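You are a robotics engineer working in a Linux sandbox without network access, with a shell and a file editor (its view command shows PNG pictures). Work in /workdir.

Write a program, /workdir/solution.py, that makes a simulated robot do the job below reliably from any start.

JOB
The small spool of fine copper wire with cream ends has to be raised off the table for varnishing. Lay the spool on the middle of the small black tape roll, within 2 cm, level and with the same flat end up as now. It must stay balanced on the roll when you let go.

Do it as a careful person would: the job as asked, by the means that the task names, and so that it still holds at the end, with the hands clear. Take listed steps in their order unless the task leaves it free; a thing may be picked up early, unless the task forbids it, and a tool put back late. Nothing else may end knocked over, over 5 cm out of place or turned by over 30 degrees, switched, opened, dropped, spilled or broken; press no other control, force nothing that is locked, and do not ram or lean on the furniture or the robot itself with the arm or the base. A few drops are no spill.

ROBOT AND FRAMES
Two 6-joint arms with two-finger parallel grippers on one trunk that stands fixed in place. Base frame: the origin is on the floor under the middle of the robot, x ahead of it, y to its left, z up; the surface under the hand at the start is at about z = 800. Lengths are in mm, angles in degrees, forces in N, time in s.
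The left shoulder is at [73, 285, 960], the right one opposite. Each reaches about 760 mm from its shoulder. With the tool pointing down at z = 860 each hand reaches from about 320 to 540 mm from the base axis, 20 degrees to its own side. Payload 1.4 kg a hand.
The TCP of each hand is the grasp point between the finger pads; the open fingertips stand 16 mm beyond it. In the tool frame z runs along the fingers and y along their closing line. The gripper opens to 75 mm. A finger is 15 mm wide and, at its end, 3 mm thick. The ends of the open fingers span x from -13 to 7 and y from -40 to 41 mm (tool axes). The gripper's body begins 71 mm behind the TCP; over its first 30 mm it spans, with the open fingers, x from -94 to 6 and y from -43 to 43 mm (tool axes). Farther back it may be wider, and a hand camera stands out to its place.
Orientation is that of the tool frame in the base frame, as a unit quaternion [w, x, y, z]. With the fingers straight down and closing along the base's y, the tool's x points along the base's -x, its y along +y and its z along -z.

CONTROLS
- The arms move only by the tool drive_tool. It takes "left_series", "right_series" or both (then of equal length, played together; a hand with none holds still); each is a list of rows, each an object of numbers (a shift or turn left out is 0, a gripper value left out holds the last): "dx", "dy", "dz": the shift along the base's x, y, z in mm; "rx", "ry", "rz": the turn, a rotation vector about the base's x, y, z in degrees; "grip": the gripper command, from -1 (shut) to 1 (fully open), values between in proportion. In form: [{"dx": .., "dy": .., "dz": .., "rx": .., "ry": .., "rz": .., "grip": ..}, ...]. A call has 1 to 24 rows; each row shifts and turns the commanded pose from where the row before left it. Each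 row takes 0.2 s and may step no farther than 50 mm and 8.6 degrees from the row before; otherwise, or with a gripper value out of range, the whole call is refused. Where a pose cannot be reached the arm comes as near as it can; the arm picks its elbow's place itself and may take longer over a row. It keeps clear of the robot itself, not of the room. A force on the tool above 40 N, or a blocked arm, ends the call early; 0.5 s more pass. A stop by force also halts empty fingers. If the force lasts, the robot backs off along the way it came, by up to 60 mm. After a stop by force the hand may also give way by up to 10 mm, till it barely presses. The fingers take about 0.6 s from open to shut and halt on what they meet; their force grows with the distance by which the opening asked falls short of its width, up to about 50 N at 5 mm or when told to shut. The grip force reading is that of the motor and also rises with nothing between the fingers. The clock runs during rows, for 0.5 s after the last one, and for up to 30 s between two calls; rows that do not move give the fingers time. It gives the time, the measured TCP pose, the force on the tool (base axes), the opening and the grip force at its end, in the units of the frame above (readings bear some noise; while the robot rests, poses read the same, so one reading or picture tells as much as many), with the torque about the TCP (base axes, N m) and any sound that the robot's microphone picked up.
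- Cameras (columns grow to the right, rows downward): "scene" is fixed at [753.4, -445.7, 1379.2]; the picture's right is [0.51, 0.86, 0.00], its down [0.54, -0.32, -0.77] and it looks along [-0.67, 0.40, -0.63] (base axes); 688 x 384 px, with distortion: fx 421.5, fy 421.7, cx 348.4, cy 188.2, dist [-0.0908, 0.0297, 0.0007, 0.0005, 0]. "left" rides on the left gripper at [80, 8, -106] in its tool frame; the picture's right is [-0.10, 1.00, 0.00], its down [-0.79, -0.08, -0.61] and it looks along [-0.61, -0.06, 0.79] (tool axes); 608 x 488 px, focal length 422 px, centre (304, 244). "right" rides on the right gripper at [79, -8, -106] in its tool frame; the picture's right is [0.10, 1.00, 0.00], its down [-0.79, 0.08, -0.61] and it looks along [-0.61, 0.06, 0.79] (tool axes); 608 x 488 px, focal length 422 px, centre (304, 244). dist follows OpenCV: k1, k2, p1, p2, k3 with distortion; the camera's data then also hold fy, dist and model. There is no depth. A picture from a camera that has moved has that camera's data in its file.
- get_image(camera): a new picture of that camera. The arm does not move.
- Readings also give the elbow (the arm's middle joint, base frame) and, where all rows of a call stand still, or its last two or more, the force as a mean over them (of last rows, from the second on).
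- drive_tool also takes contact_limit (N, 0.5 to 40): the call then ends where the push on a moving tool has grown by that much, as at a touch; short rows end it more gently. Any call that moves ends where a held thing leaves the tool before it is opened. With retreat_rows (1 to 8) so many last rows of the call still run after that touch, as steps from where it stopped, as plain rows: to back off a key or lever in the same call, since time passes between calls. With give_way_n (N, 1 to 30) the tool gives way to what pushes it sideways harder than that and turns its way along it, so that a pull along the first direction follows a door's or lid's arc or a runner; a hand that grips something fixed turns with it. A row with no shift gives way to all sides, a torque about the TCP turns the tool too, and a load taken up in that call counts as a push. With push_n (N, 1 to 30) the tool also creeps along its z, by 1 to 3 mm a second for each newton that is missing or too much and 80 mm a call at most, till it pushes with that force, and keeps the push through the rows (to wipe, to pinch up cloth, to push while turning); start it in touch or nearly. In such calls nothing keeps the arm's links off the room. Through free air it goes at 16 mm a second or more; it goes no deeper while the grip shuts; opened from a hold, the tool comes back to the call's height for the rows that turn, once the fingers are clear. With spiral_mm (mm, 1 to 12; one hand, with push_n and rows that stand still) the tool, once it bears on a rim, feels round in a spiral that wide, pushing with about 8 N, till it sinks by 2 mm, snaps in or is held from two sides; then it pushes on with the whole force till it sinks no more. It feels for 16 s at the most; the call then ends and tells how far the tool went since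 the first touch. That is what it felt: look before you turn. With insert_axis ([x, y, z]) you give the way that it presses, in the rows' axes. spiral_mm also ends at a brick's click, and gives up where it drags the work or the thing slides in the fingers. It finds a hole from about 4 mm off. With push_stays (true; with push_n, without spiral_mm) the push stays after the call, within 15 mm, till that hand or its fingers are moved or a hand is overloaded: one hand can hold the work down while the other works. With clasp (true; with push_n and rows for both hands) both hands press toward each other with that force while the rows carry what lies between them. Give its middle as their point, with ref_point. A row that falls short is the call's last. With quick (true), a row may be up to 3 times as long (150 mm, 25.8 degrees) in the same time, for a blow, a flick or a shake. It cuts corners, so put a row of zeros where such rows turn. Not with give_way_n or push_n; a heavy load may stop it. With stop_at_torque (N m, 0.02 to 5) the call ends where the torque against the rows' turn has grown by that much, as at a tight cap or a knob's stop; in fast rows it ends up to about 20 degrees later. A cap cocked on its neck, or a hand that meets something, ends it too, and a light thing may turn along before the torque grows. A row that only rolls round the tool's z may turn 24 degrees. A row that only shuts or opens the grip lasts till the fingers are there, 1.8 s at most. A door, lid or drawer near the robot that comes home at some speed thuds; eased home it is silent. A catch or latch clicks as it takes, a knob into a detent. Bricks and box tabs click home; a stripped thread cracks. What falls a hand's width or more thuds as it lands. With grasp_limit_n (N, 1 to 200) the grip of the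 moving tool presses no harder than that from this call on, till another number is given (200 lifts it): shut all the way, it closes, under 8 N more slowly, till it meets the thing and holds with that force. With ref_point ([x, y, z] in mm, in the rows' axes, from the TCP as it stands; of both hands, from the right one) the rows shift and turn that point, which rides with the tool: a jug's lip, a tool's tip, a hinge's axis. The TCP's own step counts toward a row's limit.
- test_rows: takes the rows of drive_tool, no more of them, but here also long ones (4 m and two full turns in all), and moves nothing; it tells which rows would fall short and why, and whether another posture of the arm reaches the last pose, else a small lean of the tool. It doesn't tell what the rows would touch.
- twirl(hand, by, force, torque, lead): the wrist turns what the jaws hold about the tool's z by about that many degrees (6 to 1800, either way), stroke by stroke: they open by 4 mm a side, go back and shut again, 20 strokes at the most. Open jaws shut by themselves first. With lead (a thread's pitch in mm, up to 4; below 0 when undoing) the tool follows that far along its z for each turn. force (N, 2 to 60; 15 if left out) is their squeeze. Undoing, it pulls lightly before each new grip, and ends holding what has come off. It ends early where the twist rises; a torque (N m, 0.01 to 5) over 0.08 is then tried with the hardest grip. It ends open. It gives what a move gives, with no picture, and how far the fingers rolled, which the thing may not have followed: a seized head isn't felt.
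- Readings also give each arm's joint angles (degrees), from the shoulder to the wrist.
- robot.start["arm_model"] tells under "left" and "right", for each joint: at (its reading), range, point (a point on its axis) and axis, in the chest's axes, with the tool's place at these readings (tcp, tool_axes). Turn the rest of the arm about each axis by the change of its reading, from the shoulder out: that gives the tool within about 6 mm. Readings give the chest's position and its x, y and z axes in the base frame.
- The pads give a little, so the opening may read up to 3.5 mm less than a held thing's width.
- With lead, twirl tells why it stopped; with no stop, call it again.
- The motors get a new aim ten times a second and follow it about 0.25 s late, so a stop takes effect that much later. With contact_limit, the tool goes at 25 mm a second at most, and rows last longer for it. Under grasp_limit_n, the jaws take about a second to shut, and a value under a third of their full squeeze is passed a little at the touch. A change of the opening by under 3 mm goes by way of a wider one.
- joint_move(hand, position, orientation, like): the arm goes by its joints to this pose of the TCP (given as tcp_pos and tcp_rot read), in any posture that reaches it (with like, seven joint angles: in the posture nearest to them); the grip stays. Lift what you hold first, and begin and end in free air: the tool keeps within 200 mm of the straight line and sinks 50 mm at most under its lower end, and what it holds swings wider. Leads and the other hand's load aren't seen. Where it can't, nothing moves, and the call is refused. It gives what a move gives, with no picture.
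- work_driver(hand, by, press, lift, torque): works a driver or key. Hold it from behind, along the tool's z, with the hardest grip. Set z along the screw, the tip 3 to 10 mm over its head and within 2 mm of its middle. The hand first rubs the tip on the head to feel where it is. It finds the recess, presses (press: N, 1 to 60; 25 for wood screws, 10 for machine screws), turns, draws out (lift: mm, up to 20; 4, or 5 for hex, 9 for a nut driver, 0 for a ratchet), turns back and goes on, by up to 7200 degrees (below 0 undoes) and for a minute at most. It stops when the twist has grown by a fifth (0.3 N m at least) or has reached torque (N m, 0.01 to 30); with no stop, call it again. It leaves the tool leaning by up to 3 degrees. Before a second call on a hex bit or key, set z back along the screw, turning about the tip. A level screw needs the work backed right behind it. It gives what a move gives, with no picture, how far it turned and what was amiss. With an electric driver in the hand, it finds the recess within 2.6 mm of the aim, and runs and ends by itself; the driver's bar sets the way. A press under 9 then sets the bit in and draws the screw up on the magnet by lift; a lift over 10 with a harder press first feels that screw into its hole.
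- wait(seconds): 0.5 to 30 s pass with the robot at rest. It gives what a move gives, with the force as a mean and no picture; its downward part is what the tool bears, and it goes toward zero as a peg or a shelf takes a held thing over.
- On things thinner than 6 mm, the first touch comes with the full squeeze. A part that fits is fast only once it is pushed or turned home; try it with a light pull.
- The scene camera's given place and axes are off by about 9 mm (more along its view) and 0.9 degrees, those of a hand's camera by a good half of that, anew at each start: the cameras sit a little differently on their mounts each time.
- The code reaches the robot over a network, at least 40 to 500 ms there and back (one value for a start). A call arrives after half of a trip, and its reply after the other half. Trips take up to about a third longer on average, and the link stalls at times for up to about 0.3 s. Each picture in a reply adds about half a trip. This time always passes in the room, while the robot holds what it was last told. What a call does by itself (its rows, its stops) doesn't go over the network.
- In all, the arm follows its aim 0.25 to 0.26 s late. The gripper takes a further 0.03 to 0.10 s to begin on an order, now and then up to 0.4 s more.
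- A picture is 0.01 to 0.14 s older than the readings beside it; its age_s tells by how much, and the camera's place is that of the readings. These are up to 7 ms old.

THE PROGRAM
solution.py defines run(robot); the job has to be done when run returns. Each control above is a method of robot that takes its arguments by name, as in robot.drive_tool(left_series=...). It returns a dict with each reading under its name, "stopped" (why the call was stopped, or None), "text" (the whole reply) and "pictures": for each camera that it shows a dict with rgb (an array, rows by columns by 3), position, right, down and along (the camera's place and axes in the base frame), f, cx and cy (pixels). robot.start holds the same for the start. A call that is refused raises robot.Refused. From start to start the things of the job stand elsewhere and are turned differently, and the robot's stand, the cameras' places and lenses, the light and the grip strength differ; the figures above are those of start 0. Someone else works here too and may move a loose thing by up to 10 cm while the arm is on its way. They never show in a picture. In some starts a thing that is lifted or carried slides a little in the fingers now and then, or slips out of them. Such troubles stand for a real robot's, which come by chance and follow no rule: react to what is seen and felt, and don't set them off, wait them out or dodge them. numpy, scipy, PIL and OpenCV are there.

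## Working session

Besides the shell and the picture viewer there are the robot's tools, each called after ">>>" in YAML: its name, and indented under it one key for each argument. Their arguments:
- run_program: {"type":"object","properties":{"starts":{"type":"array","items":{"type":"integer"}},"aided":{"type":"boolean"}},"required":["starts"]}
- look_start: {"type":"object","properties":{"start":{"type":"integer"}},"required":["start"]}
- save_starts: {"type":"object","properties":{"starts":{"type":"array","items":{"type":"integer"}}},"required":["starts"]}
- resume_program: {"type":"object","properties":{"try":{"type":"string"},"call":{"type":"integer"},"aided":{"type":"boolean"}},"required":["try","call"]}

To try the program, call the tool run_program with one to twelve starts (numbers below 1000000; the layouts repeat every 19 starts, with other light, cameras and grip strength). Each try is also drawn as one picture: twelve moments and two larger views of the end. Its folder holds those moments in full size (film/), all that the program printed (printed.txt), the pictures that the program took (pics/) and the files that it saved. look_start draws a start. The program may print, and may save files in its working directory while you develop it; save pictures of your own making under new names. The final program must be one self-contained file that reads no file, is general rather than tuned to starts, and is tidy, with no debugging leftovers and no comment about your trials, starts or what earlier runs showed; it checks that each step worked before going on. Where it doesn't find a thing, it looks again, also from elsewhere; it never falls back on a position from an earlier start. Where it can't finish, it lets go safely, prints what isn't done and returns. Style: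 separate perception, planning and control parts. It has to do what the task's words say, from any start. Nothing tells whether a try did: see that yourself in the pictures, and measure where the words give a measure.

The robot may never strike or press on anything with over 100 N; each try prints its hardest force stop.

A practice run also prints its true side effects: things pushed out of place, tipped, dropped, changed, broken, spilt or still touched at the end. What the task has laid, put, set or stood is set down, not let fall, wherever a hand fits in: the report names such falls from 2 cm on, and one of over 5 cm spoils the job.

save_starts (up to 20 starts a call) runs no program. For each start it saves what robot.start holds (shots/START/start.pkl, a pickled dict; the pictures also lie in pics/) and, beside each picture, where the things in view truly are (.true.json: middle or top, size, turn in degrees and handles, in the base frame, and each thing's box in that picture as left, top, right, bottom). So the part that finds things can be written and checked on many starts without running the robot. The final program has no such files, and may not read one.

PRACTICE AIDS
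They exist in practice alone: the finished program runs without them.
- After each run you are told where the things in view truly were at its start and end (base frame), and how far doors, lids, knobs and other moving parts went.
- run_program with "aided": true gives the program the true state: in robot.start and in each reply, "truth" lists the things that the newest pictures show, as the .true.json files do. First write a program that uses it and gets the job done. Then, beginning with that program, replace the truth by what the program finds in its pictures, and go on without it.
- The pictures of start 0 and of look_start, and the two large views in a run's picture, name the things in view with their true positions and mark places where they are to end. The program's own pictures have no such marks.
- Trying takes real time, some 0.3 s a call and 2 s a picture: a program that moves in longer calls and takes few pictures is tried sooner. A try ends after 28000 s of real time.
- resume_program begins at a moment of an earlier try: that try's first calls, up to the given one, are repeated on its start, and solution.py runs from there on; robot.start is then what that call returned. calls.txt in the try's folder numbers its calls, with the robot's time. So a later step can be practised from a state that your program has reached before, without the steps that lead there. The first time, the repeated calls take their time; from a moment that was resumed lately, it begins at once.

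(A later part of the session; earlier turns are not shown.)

>>> run_program:
  starts: [200,201,202,203,204,205,206,207,208,209,210,217]
  aided: false

```text
start 200: the program ran to its end; ended at 60 s after 44 calls; force stops 0; side effects: none; picture: runs/025_start200/film.png
truly, at the start (base frame, mm): copper crossover coil middle [408.0, 177.0, 813.0], turned 105.0 degrees; small black tape roll middle [372.0, 6.0, 807.0], turned -156.0 degrees; blue tape roll middle [450.0, -140.0, 818.0], turned -90.0 degrees; front parallel clamp handle middle [313.0, 577.0, 844.0], turned to 0.0 degrees (shut -2880.0, open 2880.0); long trigger clamp release button middle [263.0, 617.0, 1081.0], slid to -0.0 (shut 0.0, open 5.0); maple glue block middle [620.0, -50.0, 816.0], turned 0.0 degrees; sponge middle [625.0, 378.0, 816.0]; front parallel clamp release button middle [260.0, 624.0, 844.0], slid to -0.0 (shut 0.0, open 5.0); long trigger clamp trigger middle [263.0, 636.0, 1128.0], turned to -0.0 degrees (shut 0.0, open 22.0); bamboo glue block middle [660.0, -125.0, 816.0], turned -62.0 degrees; long trigger clamp jaw middle [263.0, 679.0, 1078.0], slid to 444.8 (shut 0.0, open 610.0); side parallel clamp jaw middle [220.0, 674.0, 886.0], slid to 626.3 (shut 0.0, open 660.0); green trigger clamp middle [685.0, 190.0, 817.0], turned -90.0 degrees; front parallel clamp jaw middle [270.0, 676.0, 844.0], slid to 444.9 (shut 0.0, open 600.0)
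truly, at the end (base frame, mm): copper crossover coil middle [373.0, 5.0, 828.0], turned 82.0 degrees; small black tape roll middle [372.0, 6.0, 807.0], turned -156.0 degrees; blue tape roll middle [450.0, -140.0, 818.0], turned -90.0 degrees; maple glue block middle [620.0, -50.0, 816.0], turned 0.0 degrees; bamboo glue block middle [660.0, -125.0, 816.0], turned -62.0 degrees; sanding block middle [645.0, -250.0, 815.0], turned -114.0 degrees; green trigger clamp jaw middle [732.0, 143.0, 814.0], slid to 120.0 (shut 0.0, open 150.0); glue dish middle [780.0, -50.0, 817.0], turned -90.0 degrees; green trigger clamp middle [685.0, 190.0, 817.0], turned -90.0 degrees
truly, parts that move: front parallel clamp handle turns from -2880 (shut) to 2880 (open) degrees: 0 at the start, 0 to 0 on the way, 0 at the end; long trigger clamp release button slides from 0 (shut) to 5 (open) mm: -0 at the start, -0 to -0 on the way, -0 at the end; front parallel clamp release button slides from 0 (shut) to 5 (open) mm: -0 at the start, -0 to -0 on the way, -0 at the end; long trigger clamp trigger turns from 0 (shut) to 22 (open) degrees: -0 at the start, -0 to -0 on the way, -0 at the end; long trigger clamp jaw slides from 0 (shut) to 610 (open) mm: 444.8 at the start, 444.8 to 444.8 on the way, 444.8 at the end; side parallel clamp jaw slides from 0 (shut) to 660 (open) mm: 626.3 at the start, 626.3 to 626.3 on the way, 626.3 at the end; front parallel clamp jaw slides from 0 (shut) to 600 (open) mm: 444.9 at the start, 444.9 to 444.9 on the way, 444.9 at the end; green trigger clamp release button slides from 0 (shut) to 5 (open) mm: -0 at the start, -0 to -0 on the way, -0 at the end
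Done: the spool lies on the tape roll, 1.5 mm off the roll's middle and tilted by 0.4 degrees.

start 201: the program ran to its end; ended at 111 s after 88 calls; force stops 0; side effects: none; picture: runs/025_start201/film.png
truly, at the start (base frame, mm): copper crossover coil middle [501.0, 182.0, 813.0], turned -73.0 degrees; small black tape roll middle [622.0, -114.0, 807.0], turned -168.0 degrees; side parallel clamp release button middle [268.0, 565.0, 886.0], slid to -0.0 (shut 0.0, open 5.0); side parallel clamp handle middle [222.0, 618.0, 887.0], turned to -0.0 degrees (shut -2880.0, open 2880.0); side parallel clamp jaw middle [320.0, 574.0, 886.0], slid to 626.3 (shut 0.0, open 660.0); short trigger clamp middle [334.0, 666.0, 843.0], turned -54.0 degrees; long trigger clamp release button middle [363.0, 517.0, 1081.0], slid to -0.0 (shut 0.0, open 5.0); long trigger clamp jaw middle [363.0, 579.0, 1078.0], slid to 444.8 (shut 0.0, open 610.0); front parallel clamp release button middle [360.0, 524.0, 844.0], slid to -0.0 (shut 0.0, open 5.0); long trigger clamp trigger middle [363.0, 536.0, 1128.0], turned to -0.0 degrees (shut 0.0, open 22.0); front parallel clamp jaw middle [370.0, 576.0, 844.0], slid to 444.9 (shut 0.0, open 600.0); front parallel clamp handle middle [413.0, 477.0, 844.0], turned to 0.0 degrees (shut -2880.0, open 2880.0); short trigger clamp jaw middle [290.0, 665.0, 774.0], slid to 217.8 (shut 0.0, open 300.0); short trigger clamp trigger middle [236.0, 664.0, 731.0], turned to -0.0 degrees (shut 0.0, open 22.0); blue tape roll middle [550.0, -227.0, 818.0], turned -90.0 degrees; short trigger clamp release button middle [284.0, 664.0, 712.0], slid to -0.0 (shut 0.0, open 5.0)
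truly, at the end (base frame, mm): copper crossover coil middle [623.0, -117.0, 828.0], turned -111.0 degrees; small black tape roll middle [623.0, -114.0, 807.0], turned -168.0 degrees; blue tape roll middle [550.0, -227.0, 818.0], turned -90.0 degrees; maple glue block middle [720.0, -150.0, 816.0], turned 0.0 degrees; bamboo glue block middle [760.0, -225.0, 816.0], turned -62.0 degrees; green trigger clamp release button middle [837.0, -19.0, 814.0], slid to -0.0 (shut 0.0, open 5.0); glue dish middle [880.0, -150.0, 817.0], turned -90.0 degrees; green trigger clamp jaw middle [832.0, 43.0, 814.0], slid to 120.0 (shut 0.0, open 150.0); green trigger clamp trigger middle [884.0, 1.0, 813.0], turned to -0.0 degrees (shut 0.0, open 22.0); long trigger clamp release button middle [363.0, 517.0, 1081.0], slid to -0.0 (shut 0.0, open 5.0); front parallel clamp handle middle [413.0, 477.0, 844.0], turned to 0.0 degrees (shut -2880.0, open 2880.0); front parallel clamp release button middle [360.0, 524.0, 844.0], slid to -0.0 (shut 0.0, open 5.0); long trigger clamp trigger middle [363.0, 536.0, 1128.0], turned to -0.0 degrees (shut 0.0, open 22.0); side parallel clamp jaw middle [320.0, 574.0, 886.0], slid to 626.3 (shut 0.0, open 660.0); green trigger clamp middle [785.0, 90.0, 817.0], turned -90.0 degrees; bamboo panel middle [895.0, -335.0, 809.0], turned -90.0 degrees
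truly, parts that move: side parallel clamp release button slides from 0 (shut) to 5 (open) mm: -0 at the start, -0 to -0 on the way, -0 at the end; side parallel clamp handle turns from -2880 (shut) to 2880 (open) degrees: -0 at the start, -0 to -0 on the way, -0 at the end; side parallel clamp jaw slides from 0 (shut) to 660 (open) mm: 626.3 at the start, 626.3 to 626.3 on the way, 626.3 at the end; long trigger clamp release button slides from 0 (shut) to 5 (open) mm: -0 at the start, -0 to -0 on the way, -0 at the end; long trigger clamp jaw slides from 0 (shut) to 610 (open) mm: 444.8 at the start, 444.8 to 444.8 on the way, 444.8 at the end; front parallel clamp release button slides from 0 (shut) to 5 (open) mm: -0 at the start, -0 to -0 on the way, -0 at the end; long trigger clamp trigger turns from 0 (shut) to 22 (open) degrees: -0 at the start, -0 to -0 on the way, -0 at the end; front parallel clamp jaw slides from 0 (shut) to 600 (open) mm: 444.9 at the start, 444.9 to 444.9 on the way, 444.9 at the end
Done: the spool lies on the tape roll, 3.1 mm off the roll's middle and tilted by 0.6 degrees.

start 202: the program ran to its end; ended at 150 s after 100 calls; force stops 0; side effects: none; picture: runs/025_start202/film.png
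truly, at the start (base frame, mm): copper crossover coil middle [398.0, 258.0, 813.0], turned 55.0 degrees; small black tape roll middle [531.0, -79.0, 807.0], turned -105.0 degrees; blue tape roll middle [450.0, -102.0, 818.0], turned -90.0 degrees; maple glue block middle [620.0, 50.0, 816.0], turned 0.0 degrees; sponge middle [625.0, 478.0, 816.0]; sanding block middle [645.0, -150.0, 815.0], turned -114.0 degrees; bamboo glue block middle [660.0, -25.0, 816.0], turned -62.0 degrees; green trigger clamp middle [685.0, 290.0, 817.0], turned -90.0 degrees
truly, at the end (base frame, mm): copper crossover coil middle [536.0, -78.0, 828.0], turned 5.0 degrees; small black tape roll middle [531.0, -79.0, 807.0], turned -105.0 degrees; blue tape roll middle [450.0, -102.0, 818.0], turned -90.0 degrees; sanding block middle [645.0, -150.0, 815.0], turned -114.0 degrees; bamboo glue block middle [660.0, -25.0, 816.0], turned -62.0 degrees; maple glue block middle [620.0, 50.0, 816.0], turned 0.0 degrees; short walnut brace middle [650.0, -270.0, 815.0], turned -74.0 degrees; bamboo panel middle [795.0, -135.0, 809.0], turned -90.0 degrees; glue dish middle [780.0, 50.0, 817.0], turned -90.0 degrees; green trigger clamp release button middle [737.0, 181.0, 814.0], slid to -0.0 (shut 0.0, open 5.0); green trigger clamp trigger middle [784.0, 201.0, 813.0], turned to -0.0 degrees (shut 0.0, open 22.0); green trigger clamp jaw middle [732.0, 243.0, 814.0], slid to 120.0 (shut 0.0, open 150.0); paint brush middle [885.0, 80.0, 806.0], turned -85.0 degrees; blue shop rag middle [701.0, -444.0, 801.0]; wax tin middle [950.0, -85.0, 812.0], turned -90.0 degrees
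truly, parts that move: green trigger clamp release button slides from 0 (shut) to 5 (open) mm: -0 at the start, -0 to -0 on the way, -0 at the end; green trigger clamp jaw slides from 0 (shut) to 150 (open) mm: 120 at the start, 120 to 120 on the way, 120 at the end; green trigger clamp trigger turns from 0 (shut) to 22 (open) degrees: -0 at the start, -0 to -0 on the way, -0 at the end
Trouble: the spool has been moved.
Done: the spool lies on the tape roll, 5.0 mm off the roll's middle and tilted by 0.5 degrees.

start 203: the program ran to its end; ended at 89 s after 78 calls; force stops 0; side effects: none; picture: runs/025_start203/film.png
truly, at the start (base frame, mm): copper crossover coil middle [429.0, 100.0, 813.0], turned -29.0 degrees; small black tape roll middle [461.0, -204.0, 807.0], turned -98.0 degrees; front parallel clamp handle middle [313.0, 627.0, 844.0], turned to 0.0 degrees (shut -2880.0, open 2880.0); blue tape roll middle [450.0, -299.0, 818.0], turned -90.0 degrees; sponge middle [625.0, 428.0, 816.0]; sanding block middle [645.0, -200.0, 815.0], turned -114.0 degrees; grey water bowl middle [640.0, 548.0, 830.0], turned -90.0 degrees; maple glue block middle [620.0, 0.0, 816.0], turned 0.0 degrees; bamboo glue block middle [660.0, -75.0, 816.0], turned -62.0 degrees; short walnut brace middle [650.0, -320.0, 815.0], turned -74.0 degrees
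truly, at the end (base frame, mm): copper crossover coil middle [463.0, -204.0, 828.0], turned -37.0 degrees; blue tape roll middle [450.0, -299.0, 818.0], turned -90.0 degrees; sanding block middle [645.0, -200.0, 815.0], turned -114.0 degrees; front parallel clamp handle middle [313.0, 627.0, 844.0], turned to 0.0 degrees (shut -2880.0, open 2880.0); short walnut brace middle [650.0, -320.0, 815.0], turned -74.0 degrees; bamboo glue block middle [660.0, -75.0, 816.0], turned -62.0 degrees; maple glue block middle [620.0, 0.0, 816.0], turned 0.0 degrees; bamboo panel middle [795.0, -185.0, 809.0], turned -90.0 degrees; sponge middle [625.0, 428.0, 816.0]; blue shop rag middle [701.0, -494.0, 801.0]; glue dish middle [780.0, 0.0, 817.0], turned -90.0 degrees; grey water bowl middle [640.0, 548.0, 830.0], turned -90.0 degrees
truly, parts that move: front parallel clamp handle turns from -2880 (shut) to 2880 (open) degrees: 0 at the start, 0 to 0 on the way, 0 at the end; green trigger clamp jaw slides from 0 (shut) to 150 (open) mm: 120 at the start, 120 to 120 on the way, 120 at the end; green trigger clamp trigger turns from 0 (shut) to 22 (open) degrees: -0 at the start, -0 to -0 on the way, -0 at the end; green trigger clamp release button slides from 0 (shut) to 5 (open) mm: -0 at the start, -0 to -0 on the way, -0 at the end
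Trouble: the right arm was stopped: stopped in row 4 (right hand): the held thing left the tool; the commanded pose is now the measured one.
Done: the spool lies on the tape roll, 2.1 mm off the roll's middle and tilted by 0.8 degrees.

start 204: the program ran to its end; ended at 54 s after 43 calls; force stops 0; side effects: none; picture: runs/025_start204/film.png
truly, at the start (base frame, mm): copper crossover coil middle [396.0, 153.0, 813.0], turned -80.0 degrees; small black tape roll middle [375.0, 15.0, 807.0], turned -40.0 degrees; blue tape roll middle [391.0, -200.0, 818.0], turned -90.0 degrees; front parallel clamp handle middle [313.0, 627.0, 844.0], turned to 0.0 degrees (shut -2880.0, open 2880.0); maple glue block middle [620.0, 0.0, 816.0], turned 0.0 degrees; bamboo glue block middle [660.0, -75.0, 816.0], turned -62.0 degrees; front parallel clamp release button middle [260.0, 674.0, 844.0], slid to -0.0 (shut 0.0, open 5.0); green trigger clamp middle [685.0, 240.0, 817.0], turned -90.0 degrees; sanding block middle [645.0, -200.0, 815.0], turned -114.0 degrees
truly, at the end (base frame, mm): copper crossover coil middle [376.0, 12.0, 828.0], turned -100.0 degrees; small black tape roll middle [375.0, 15.0, 807.0], turned -40.0 degrees; blue tape roll middle [391.0, -200.0, 818.0], turned -90.0 degrees; maple glue block middle [620.0, 0.0, 816.0], turned 0.0 degrees; bamboo glue block middle [660.0, -75.0, 816.0], turned -62.0 degrees; sanding block middle [645.0, -200.0, 815.0], turned -114.0 degrees; green trigger clamp jaw middle [732.0, 193.0, 814.0], slid to 120.0 (shut 0.0, open 150.0); glue dish middle [780.0, 0.0, 817.0], turned -90.0 degrees
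truly, parts that move: front parallel clamp handle turns from -2880 (shut) to 2880 (open) degrees: 0 at the start, 0 to 0 on the way, 0 at the end; front parallel clamp release button slides from 0 (shut) to 5 (open) mm: -0 at the start, -0 to -0 on the way, -0 at the end; green trigger clamp jaw slides from 0 (shut) to 150 (open) mm: 120 at the start, 120 to 120 on the way, 120 at the end; green trigger clamp release button slides from 0 (shut) to 5 (open) mm: -0 at the start, -0 to -0 on the way, -0 at the end
Done: the spool lies on the tape roll, 2.1 mm off the roll's middle and tilted by 0.8 degrees.

start 205: the program ran to its end; ended at 53 s after 44 calls; force stops 0; side effects: none; picture: runs/025_start205/film.png
truly, at the start (base frame, mm): copper crossover coil middle [429.0, 97.0, 813.0], turned 89.0 degrees; small black tape roll middle [498.0, 139.0, 807.0], turned -161.0 degrees; blue tape roll middle [450.0, -66.0, 818.0], turned -90.0 degrees; maple glue block middle [620.0, 50.0, 816.0], turned 0.0 degrees; bamboo glue block middle [660.0, -25.0, 816.0], turned -62.0 degrees; green trigger clamp middle [685.0, 290.0, 817.0], turned -90.0 degrees; sanding block middle [645.0, -150.0, 815.0], turned -114.0 degrees; green trigger clamp jaw middle [732.0, 243.0, 814.0], slid to 120.0 (shut 0.0, open 150.0)
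truly, at the end (base frame, mm): copper crossover coil middle [502.0, 138.0, 828.0], turned 96.0 degrees; small black tape roll middle [498.0, 139.0, 807.0], turned -161.0 degrees; maple glue block middle [620.0, 50.0, 816.0], turned 0.0 degrees; blue tape roll middle [450.0, -66.0, 818.0], turned -90.0 degrees; bamboo glue block middle [660.0, -25.0, 816.0], turned -62.0 degrees; green trigger clamp jaw middle [732.0, 243.0, 814.0], slid to 120.0 (shut 0.0, open 150.0); glue dish middle [780.0, 50.0, 817.0], turned -90.0 degrees; green trigger clamp middle [685.0, 290.0, 817.0], turned -90.0 degrees; sanding block middle [645.0, -150.0, 815.0], turned -114.0 degrees; paint brush middle [885.0, 80.0, 806.0], turned -85.0 degrees; bamboo panel middle [795.0, -135.0, 809.0], turned -90.0 degrees
truly, parts that move: green trigger clamp jaw slides from 0 (shut) to 150 (open) mm: 120 at the start, 120 to 120 on the way, 120 at the end; green trigger clamp release button slides from 0 (shut) to 5 (open) mm: -0 at the start, -0 to -0 on the way, -0 at the end; green trigger clamp trigger turns from 0 (shut) to 22 (open) degrees: -0 at the start, -0 to -0 on the way, -0 at the end
Done: the spool lies on the tape roll, 4.5 mm off the roll's middle and tilted by 0.4 degrees.

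start 206: the program ran to its end; ended at 73 s after 63 calls; force stops 0; side effects: none; picture: runs/025_start206/film.png
truly, at the start (base frame, mm): copper crossover coil middle [415.0, 145.0, 813.0], turned 160.0 degrees; small black tape roll middle [483.0, -12.0, 807.0], turned 160.0 degrees; blue tape roll middle [470.0, -200.0, 818.0], turned -90.0 degrees; maple glue block middle [570.0, 0.0, 816.0], turned 0.0 degrees; bamboo glue block middle [610.0, -75.0, 816.0], turned -62.0 degrees; sanding block middle [595.0, -200.0, 815.0], turned -114.0 degrees; sponge middle [575.0, 428.0, 816.0]; green trigger clamp middle [635.0, 240.0, 817.0], turned -90.0 degrees; green trigger clamp jaw middle [682.0, 193.0, 814.0], slid to 120.0 (shut 0.0, open 150.0); green trigger clamp release button middle [687.0, 131.0, 814.0], slid to -0.0 (shut 0.0, open 5.0)
truly, at the end (base frame, mm): copper crossover coil middle [487.0, -14.0, 828.0], turned 154.0 degrees; small black tape roll middle [483.0, -12.0, 807.0], turned 159.0 degrees; maple glue block middle [570.0, 0.0, 816.0], turned 0.0 degrees; bamboo glue block middle [610.0, -75.0, 816.0], turned -62.0 degrees; blue tape roll middle [470.0, -200.0, 818.0], turned -90.0 degrees; sanding block middle [595.0, -200.0, 815.0], turned -114.0 degrees; green trigger clamp release button middle [687.0, 131.0, 814.0], slid to -0.0 (shut 0.0, open 5.0); glue dish middle [730.0, 0.0, 817.0], turned -90.0 degrees; green trigger clamp jaw middle [682.0, 193.0, 814.0], slid to 120.0 (shut 0.0, open 150.0); green trigger clamp trigger middle [734.0, 151.0, 813.0], turned to -0.0 degrees (shut 0.0, open 22.0); bamboo panel middle [745.0, -185.0, 809.0], turned -90.0 degrees; short walnut brace middle [600.0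, -320.0, 815.0], turned -74.0 degrees; paint brush middle [835.0, 30.0, 806.0], turned -85.0 degrees; green trigger clamp middle [635.0, 240.0, 817.0], turned -90.0 degrees; pencil middle [800.0, 200.0, 804.0], turned -87.0 degrees
truly, parts that move: green trigger clamp jaw slides from 0 (shut) to 150 (open) mm: 120 at the start, 120 to 120 on the way, 120 at the end; green trigger clamp release button slides from 0 (shut) to 5 (open) mm: -0 at the start, -0 to -0 on the way, -0 at the end; green trigger clamp trigger turns from 0 (shut) to 22 (open) degrees: -0 at the start, -0 to -0 on the way, -0 at the end; front parallel clamp handle turns from -2880 (shut) to 2880 (open) degrees: 0 at the start, 0 to 0 on the way, 0 at the end
Trouble: the spool has been moved.
Done: the spool lies on the tape roll, 4.9 mm off the roll's middle and tilted by 1.2 degrees.

start 207: the program ran to its end; ended at 109 s after 85 calls; force stops 0; side effects: none; picture: runs/025_start207/film.png
truly, at the start (base frame, mm): copper crossover coil middle [439.0, 187.0, 813.0], turned -45.0 degrees; small black tape roll middle [548.0, -160.0, 807.0], turned -115.0 degrees; long trigger clamp release button middle [263.0, 617.0, 1081.0], slid to -0.0 (shut 0.0, open 5.0); front parallel clamp handle middle [313.0, 577.0, 844.0], turned to 0.0 degrees (shut -2880.0, open 2880.0); long trigger clamp jaw middle [263.0, 679.0, 1078.0], slid to 444.8 (shut 0.0, open 610.0); long trigger clamp trigger middle [263.0, 636.0, 1128.0], turned to -0.0 degrees (shut 0.0, open 22.0); side parallel clamp jaw middle [220.0, 674.0, 886.0], slid to 626.3 (shut 0.0, open 660.0); front parallel clamp jaw middle [270.0, 676.0, 844.0], slid to 444.9 (shut 0.0, open 600.0); side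 parallel clamp release button middle [168.0, 665.0, 886.0], slid to -0.0 (shut 0.0, open 5.0); blue tape roll middle [450.0, -220.0, 818.0], turned -90.0 degrees; grey water bowl middle [640.0, 498.0, 830.0], turned -90.0 degrees; maple glue block middle [620.0, -50.0, 816.0], turned 0.0 degrees; sponge middle [625.0, 378.0, 816.0]; side parallel clamp middle [505.0, 670.0, 886.0], turned 179.0 degrees; bamboo glue block middle [660.0, -125.0, 816.0], turned -62.0 degrees; sanding block middle [645.0, -250.0, 815.0], turned -114.0 degrees
truly, at the end (base frame, mm): copper crossover coil middle [551.0, -162.0, 828.0], turned -93.0 degrees; small black tape roll middle [548.0, -160.0, 807.0], turned -115.0 degrees; blue tape roll middle [450.0, -220.0, 818.0], turned -90.0 degrees; bamboo glue block middle [660.0, -125.0, 816.0], turned -62.0 degrees; sanding block middle [645.0, -250.0, 815.0], turned -114.0 degrees; maple glue block middle [620.0, -50.0, 816.0], turned 0.0 degrees; short walnut brace middle [650.0, -370.0, 815.0], turned -74.0 degrees; bamboo panel middle [795.0, -235.0, 809.0], turned -90.0 degrees; glue dish middle [780.0, -50.0, 817.0], turned -90.0 degrees; green trigger clamp release button middle [737.0, 81.0, 814.0], slid to -0.0 (shut 0.0, open 5.0); green trigger clamp trigger middle [784.0, 101.0, 813.0], turned to -0.0 degrees (shut 0.0, open 22.0); green trigger clamp jaw middle [732.0, 143.0, 814.0], slid to 120.0 (shut 0.0, open 150.0); front parallel clamp handle middle [313.0, 577.0, 844.0], turned to 0.0 degrees (shut -2880.0, open 2880.0); paint brush middle [885.0, -20.0, 806.0], turned -85.0 degrees; long trigger clamp release button middle [263.0, 617.0, 1081.0], slid to -0.0 (shut 0.0, open 5.0); long trigger clamp trigger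 middle [263.0, 636.0, 1128.0], turned to -0.0 degrees (shut 0.0, open 22.0)
truly, parts that move: long trigger clamp release button slides from 0 (shut) to 5 (open) mm: -0 at the start, -0 to -0 on the way, -0 at the end; front parallel clamp handle turns from -2880 (shut) to 2880 (open) degrees: 0 at the start, 0 to 0 on the way, 0 at the end; long trigger clamp jaw slides from 0 (shut) to 610 (open) mm: 444.8 at the start, 444.8 to 444.8 on the way, 444.8 at the end; long trigger clamp trigger turns from 0 (shut) to 22 (open) degrees: -0 at the start, -0 to -0 on the way, -0 at the end; side parallel clamp jaw slides from 0 (shut) to 660 (open) mm: 626.3 at the start, 626.3 to 626.3 on the way, 626.3 at the end; front parallel clamp jaw slides from 0 (shut) to 600 (open) mm: 444.9 at the start, 444.9 to 444.9 on the way, 444.9 at the end; side parallel clamp release button slides from 0 (shut) to 5 (open) mm: -0 at the start, -0 to -0 on the way, -0 at the end; green trigger clamp release button slides from 0 (shut) to 5 (open) mm: -0 at the start, -0 to -0 on the way, -0 at the end
Done: the spool lies on the tape roll, 4.4 mm off the roll's middle and tilted by 0.4 degrees.

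start 208: the program ran to its end; ended at 67 s after 53 calls; force stops 0; side effects: none; picture: runs/025_start208/film.png
truly, at the start (base frame, mm): copper crossover coil middle [442.0, 155.0, 813.0], turned -138.0 degrees; small black tape roll middle [410.0, 15.0, 807.0], turned 73.0 degrees; blue tape roll middle [432.0, -200.0, 818.0], turned -90.0 degrees; sponge middle [575.0, 428.0, 816.0]; maple glue block middle [570.0, 0.0, 816.0], turned 0.0 degrees; green trigger clamp middle [635.0, 240.0, 817.0], turned -90.0 degrees; bamboo glue block middle [610.0, -75.0, 816.0], turned -62.0 degrees; green trigger clamp jaw middle [682.0, 193.0, 814.0], slid to 120.0 (shut 0.0, open 150.0); sanding block middle [595.0, -200.0, 815.0], turned -114.0 degrees; green trigger clamp release button middle [687.0, 131.0, 814.0], slid to -0.0 (shut 0.0, open 5.0); front parallel clamp handle middle [263.0, 627.0, 844.0], turned to 0.0 degrees (shut -2880.0, open 2880.0); grey water bowl middle [590.0, 548.0, 830.0], turned -90.0 degrees; green trigger clamp trigger middle [734.0, 151.0, 813.0], turned to -0.0 degrees (shut 0.0, open 22.0)
truly, at the end (base frame, mm): copper crossover coil middle [413.0, 11.0, 828.0], turned -157.0 degrees; small black tape roll middle [410.0, 15.0, 807.0], turned 73.0 degrees; maple glue block middle [570.0, 0.0, 816.0], turned 0.0 degrees; blue tape roll middle [432.0, -200.0, 818.0], turned -90.0 degrees; bamboo glue block middle [610.0, -75.0, 816.0], turned -62.0 degrees; sanding block middle [595.0, -200.0, 815.0], turned -114.0 degrees; green trigger clamp release button middle [687.0, 131.0, 814.0], slid to -0.0 (shut 0.0, open 5.0); green trigger clamp jaw middle [682.0, 193.0, 814.0], slid to 120.0 (shut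 0.0, open 150.0); glue dish middle [730.0, 0.0, 817.0], turned -90.0 degrees; green trigger clamp trigger middle [734.0, 151.0, 813.0], turned to -0.0 degrees (shut 0.0, open 22.0); short walnut brace middle [600.0, -320.0, 815.0], turned -74.0 degrees; green trigger clamp middle [635.0, 240.0, 817.0], turned -90.0 degrees; bamboo panel middle [745.0, -185.0, 809.0], turned -90.0 degrees
truly, parts that move: green trigger clamp jaw slides from 0 (shut) to 150 (open) mm: 120 at the start, 120 to 120 on the way, 120 at the end; green trigger clamp release button slides from 0 (shut) to 5 (open) mm: -0 at the start, -0 to -0 on the way, -0 at the end; front parallel clamp handle turns from -2880 (shut) to 2880 (open) degrees: 0 at the start, 0 to 0 on the way, 0 at the end; green trigger clamp trigger turns from 0 (shut) to 22 (open) degrees: -0 at the start, -0 to -0 on the way, -0 at the end
Done: the spool lies on the tape roll, 4.7 mm off the roll's middle and tilted by 0.2 degrees.

start 209: the program ran to its end; ended at 116 s after 93 calls; force stops 0; side effects: none; picture: runs/025_start209/film.png
truly, at the start (base frame, mm): copper crossover coil middle [328.0, -32.0, 813.0], turned -174.0 degrees; small black tape roll middle [443.0, -229.0, 807.0], turned -95.0 degrees; blue tape roll middle [350.0, -312.0, 818.0], turned -90.0 degrees; maple glue block middle [520.0, 50.0, 816.0], turned 0.0 degrees; short walnut brace middle [550.0, -270.0, 815.0], turned -74.0 degrees; sanding block middle [545.0, -150.0, 815.0], turned -114.0 degrees; bamboo glue block middle [560.0, -25.0, 816.0], turned -62.0 degrees; blue shop rag middle [601.0, -444.0, 801.0]; glue dish middle [680.0, 50.0, 817.0], turned -90.0 degrees
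truly, at the end (base frame, mm): copper crossover coil middle [446.0, -227.0, 828.0], turned 147.0 degrees; small black tape roll middle [443.0, -229.0, 807.0], turned -95.0 degrees; blue tape roll middle [350.0, -312.0, 818.0], turned -90.0 degrees; short walnut brace middle [550.0, -270.0, 815.0], turned -74.0 degrees; sanding block middle [545.0, -150.0, 815.0], turned -114.0 degrees; bamboo glue block middle [560.0, -25.0, 816.0], turned -62.0 degrees; blue shop rag middle [601.0, -444.0, 801.0]; bamboo panel middle [695.0, -135.0, 809.0], turned -90.0 degrees; maple glue block middle [520.0, 50.0, 816.0], turned 0.0 degrees; glue dish middle [680.0, 50.0, 817.0], turned -90.0 degrees; green trigger clamp middle [585.0, 290.0, 817.0], turned -90.0 degrees; felt waxing block middle [850.0, -210.0, 814.0], turned -70.0 degrees; green trigger clamp jaw middle [632.0, 243.0, 814.0], slid to 120.0 (shut 0.0, open 150.0)
truly, parts that move: green trigger clamp jaw slides from 0 (shut) to 150 (open) mm: 120 at the start, 120 to 120 on the way, 120 at the end; green trigger clamp release button slides from 0 (shut) to 5 (open) mm: -0 at the start, -0 to -0 on the way, -0 at the end; green trigger clamp trigger turns from 0 (shut) to 22 (open) degrees: -0 at the start, -0 to -0 on the way, -0 at the end
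Trouble: the spool doesn't sit well in the fingers.
Done: the spool lies on the tape roll, 4.0 mm off the roll's middle and tilted by 0.4 degrees.

start 210: the program ran to its end; ended at 85 s after 57 calls; force stops 0; side effects: none; picture: runs/025_start210/film.png
truly, at the start (base frame, mm): copper crossover coil middle [431.0, 295.0, 813.0], turned -39.0 degrees; small black tape roll middle [322.0, 102.0, 807.0], turned -37.0 degrees; blue tape roll middle [350.0, -120.0, 818.0], turned -90.0 degrees; sponge middle [525.0, 428.0, 816.0]; maple glue block middle [520.0, 0.0, 816.0], turned 0.0 degrees; green trigger clamp middle [585.0, 240.0, 817.0], turned -90.0 degrees; front parallel clamp handle middle [213.0, 627.0, 844.0], turned to 0.0 degrees (shut -2880.0, open 2880.0); bamboo glue block middle [560.0, -75.0, 816.0], turned -62.0 degrees; grey water bowl middle [540.0, 548.0, 830.0], turned -90.0 degrees; green trigger clamp jaw middle [632.0, 193.0, 814.0], slid to 120.0 (shut 0.0, open 150.0); long trigger clamp release button middle [163.0, 667.0, 1081.0], slid to -0.0 (shut 0.0, open 5.0); sanding block middle [545.0, -200.0, 815.0], turned -114.0 degrees; front parallel clamp release button middle [160.0, 674.0, 844.0], slid to -0.0 (shut 0.0, open 5.0); green trigger clamp release button middle [637.0, 131.0, 814.0], slid to -0.0 (shut 0.0, open 5.0); long trigger clamp trigger middle [163.0, 687.0, 1128.0], turned to -0.0 degrees (shut 0.0, open 22.0); plywood offcut middle [694.0, 458.0, 811.0], turned -87.0 degrees
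truly, at the end (base frame, mm): copper crossover coil middle [323.0, 101.0, 828.0], turned -80.0 degrees; small black tape roll middle [322.0, 102.0, 807.0], turned -37.0 degrees; blue tape roll middle [350.0, -120.0, 818.0], turned -90.0 degrees; maple glue block middle [520.0, 0.0, 816.0], turned 0.0 degrees; bamboo glue block middle [560.0, -75.0, 816.0], turned -62.0 degrees; green trigger clamp release button middle [637.0, 131.0, 814.0], slid to -0.0 (shut 0.0, open 5.0); green trigger clamp jaw middle [632.0, 193.0, 814.0], slid to 120.0 (shut 0.0, open 150.0); sanding block middle [545.0, -200.0, 815.0], turned -114.0 degrees; short walnut brace middle [550.0, -320.0, 815.0], turned -74.0 degrees; green trigger clamp middle [585.0, 240.0, 817.0], turned -90.0 degrees; green trigger clamp trigger middle [684.0, 151.0, 813.0], turned to -0.0 degrees (shut 0.0, open 22.0); sponge middle [525.0, 428.0, 816.0]; glue dish middle [680.0, 0.0, 817.0], turned -90.0 degrees
truly, parts that move: front parallel clamp handle turns from -2880 (shut) to 2880 (open) degrees: 0 at the start, 0 to 0 on the way, 0 at the end; green trigger clamp jaw slides from 0 (shut) to 150 (open) mm: 120 at the start, 120 to 120 on the way, 120 at the end; long trigger clamp release button slides from 0 (shut) to 5 (open) mm: -0 at the start, -0 to -0 on the way, -0 at the end; front parallel clamp release button slides from 0 (shut) to 5 (open) mm: -0 at the start, -0 to -0 on the way, -0 at the end; green trigger clamp release button slides from 0 (shut) to 5 (open) mm: -0 at the start, -0 to -0 on the way, -0 at the end; long trigger clamp trigger turns from 0 (shut) to 22 (open) degrees: -0 at the start, -0 to -0 on the way, -0 at the end; green trigger clamp trigger turns from 0 (shut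) to 22 (open) degrees: -0 at the start, -0 to -0 on the way, -0 at the end
Trouble: the spool has been moved.
Done: the spool lies on the tape roll, 2.3 mm off the roll's middle and tilted by 0.4 degrees.

start 217: the program ran to its end; ended at 66 s after 47 calls; force stops 0; side effects: none; picture: runs/025_start217/film.png
truly, at the start (base frame, mm): copper crossover coil middle [443.0, 58.0, 813.0], turned -88.0 degrees; small black tape roll middle [315.0, 76.0, 807.0], turned 83.0 degrees; blue tape roll middle [382.0, -150.0, 818.0], turned -90.0 degrees; maple glue block middle [620.0, 50.0, 816.0], turned 0.0 degrees; sanding block middle [645.0, -150.0, 815.0], turned -114.0 degrees; bamboo glue block middle [660.0, -25.0, 816.0], turned -62.0 degrees
truly, at the end (base frame, mm): copper crossover coil middle [319.0, 73.0, 828.0], turned -97.0 degrees; small black tape roll middle [315.0, 76.0, 807.0], turned 83.0 degrees; blue tape roll middle [382.0, -150.0, 818.0], turned -90.0 degrees; maple glue block middle [620.0, 50.0, 816.0], turned 0.0 degrees; bamboo glue block middle [660.0, -25.0, 816.0], turned -62.0 degrees; sanding block middle [645.0, -150.0, 815.0], turned -114.0 degrees
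Done: the spool lies on the tape roll, 4.0 mm off the roll's middle and tilted by 0.3 degrees.
```

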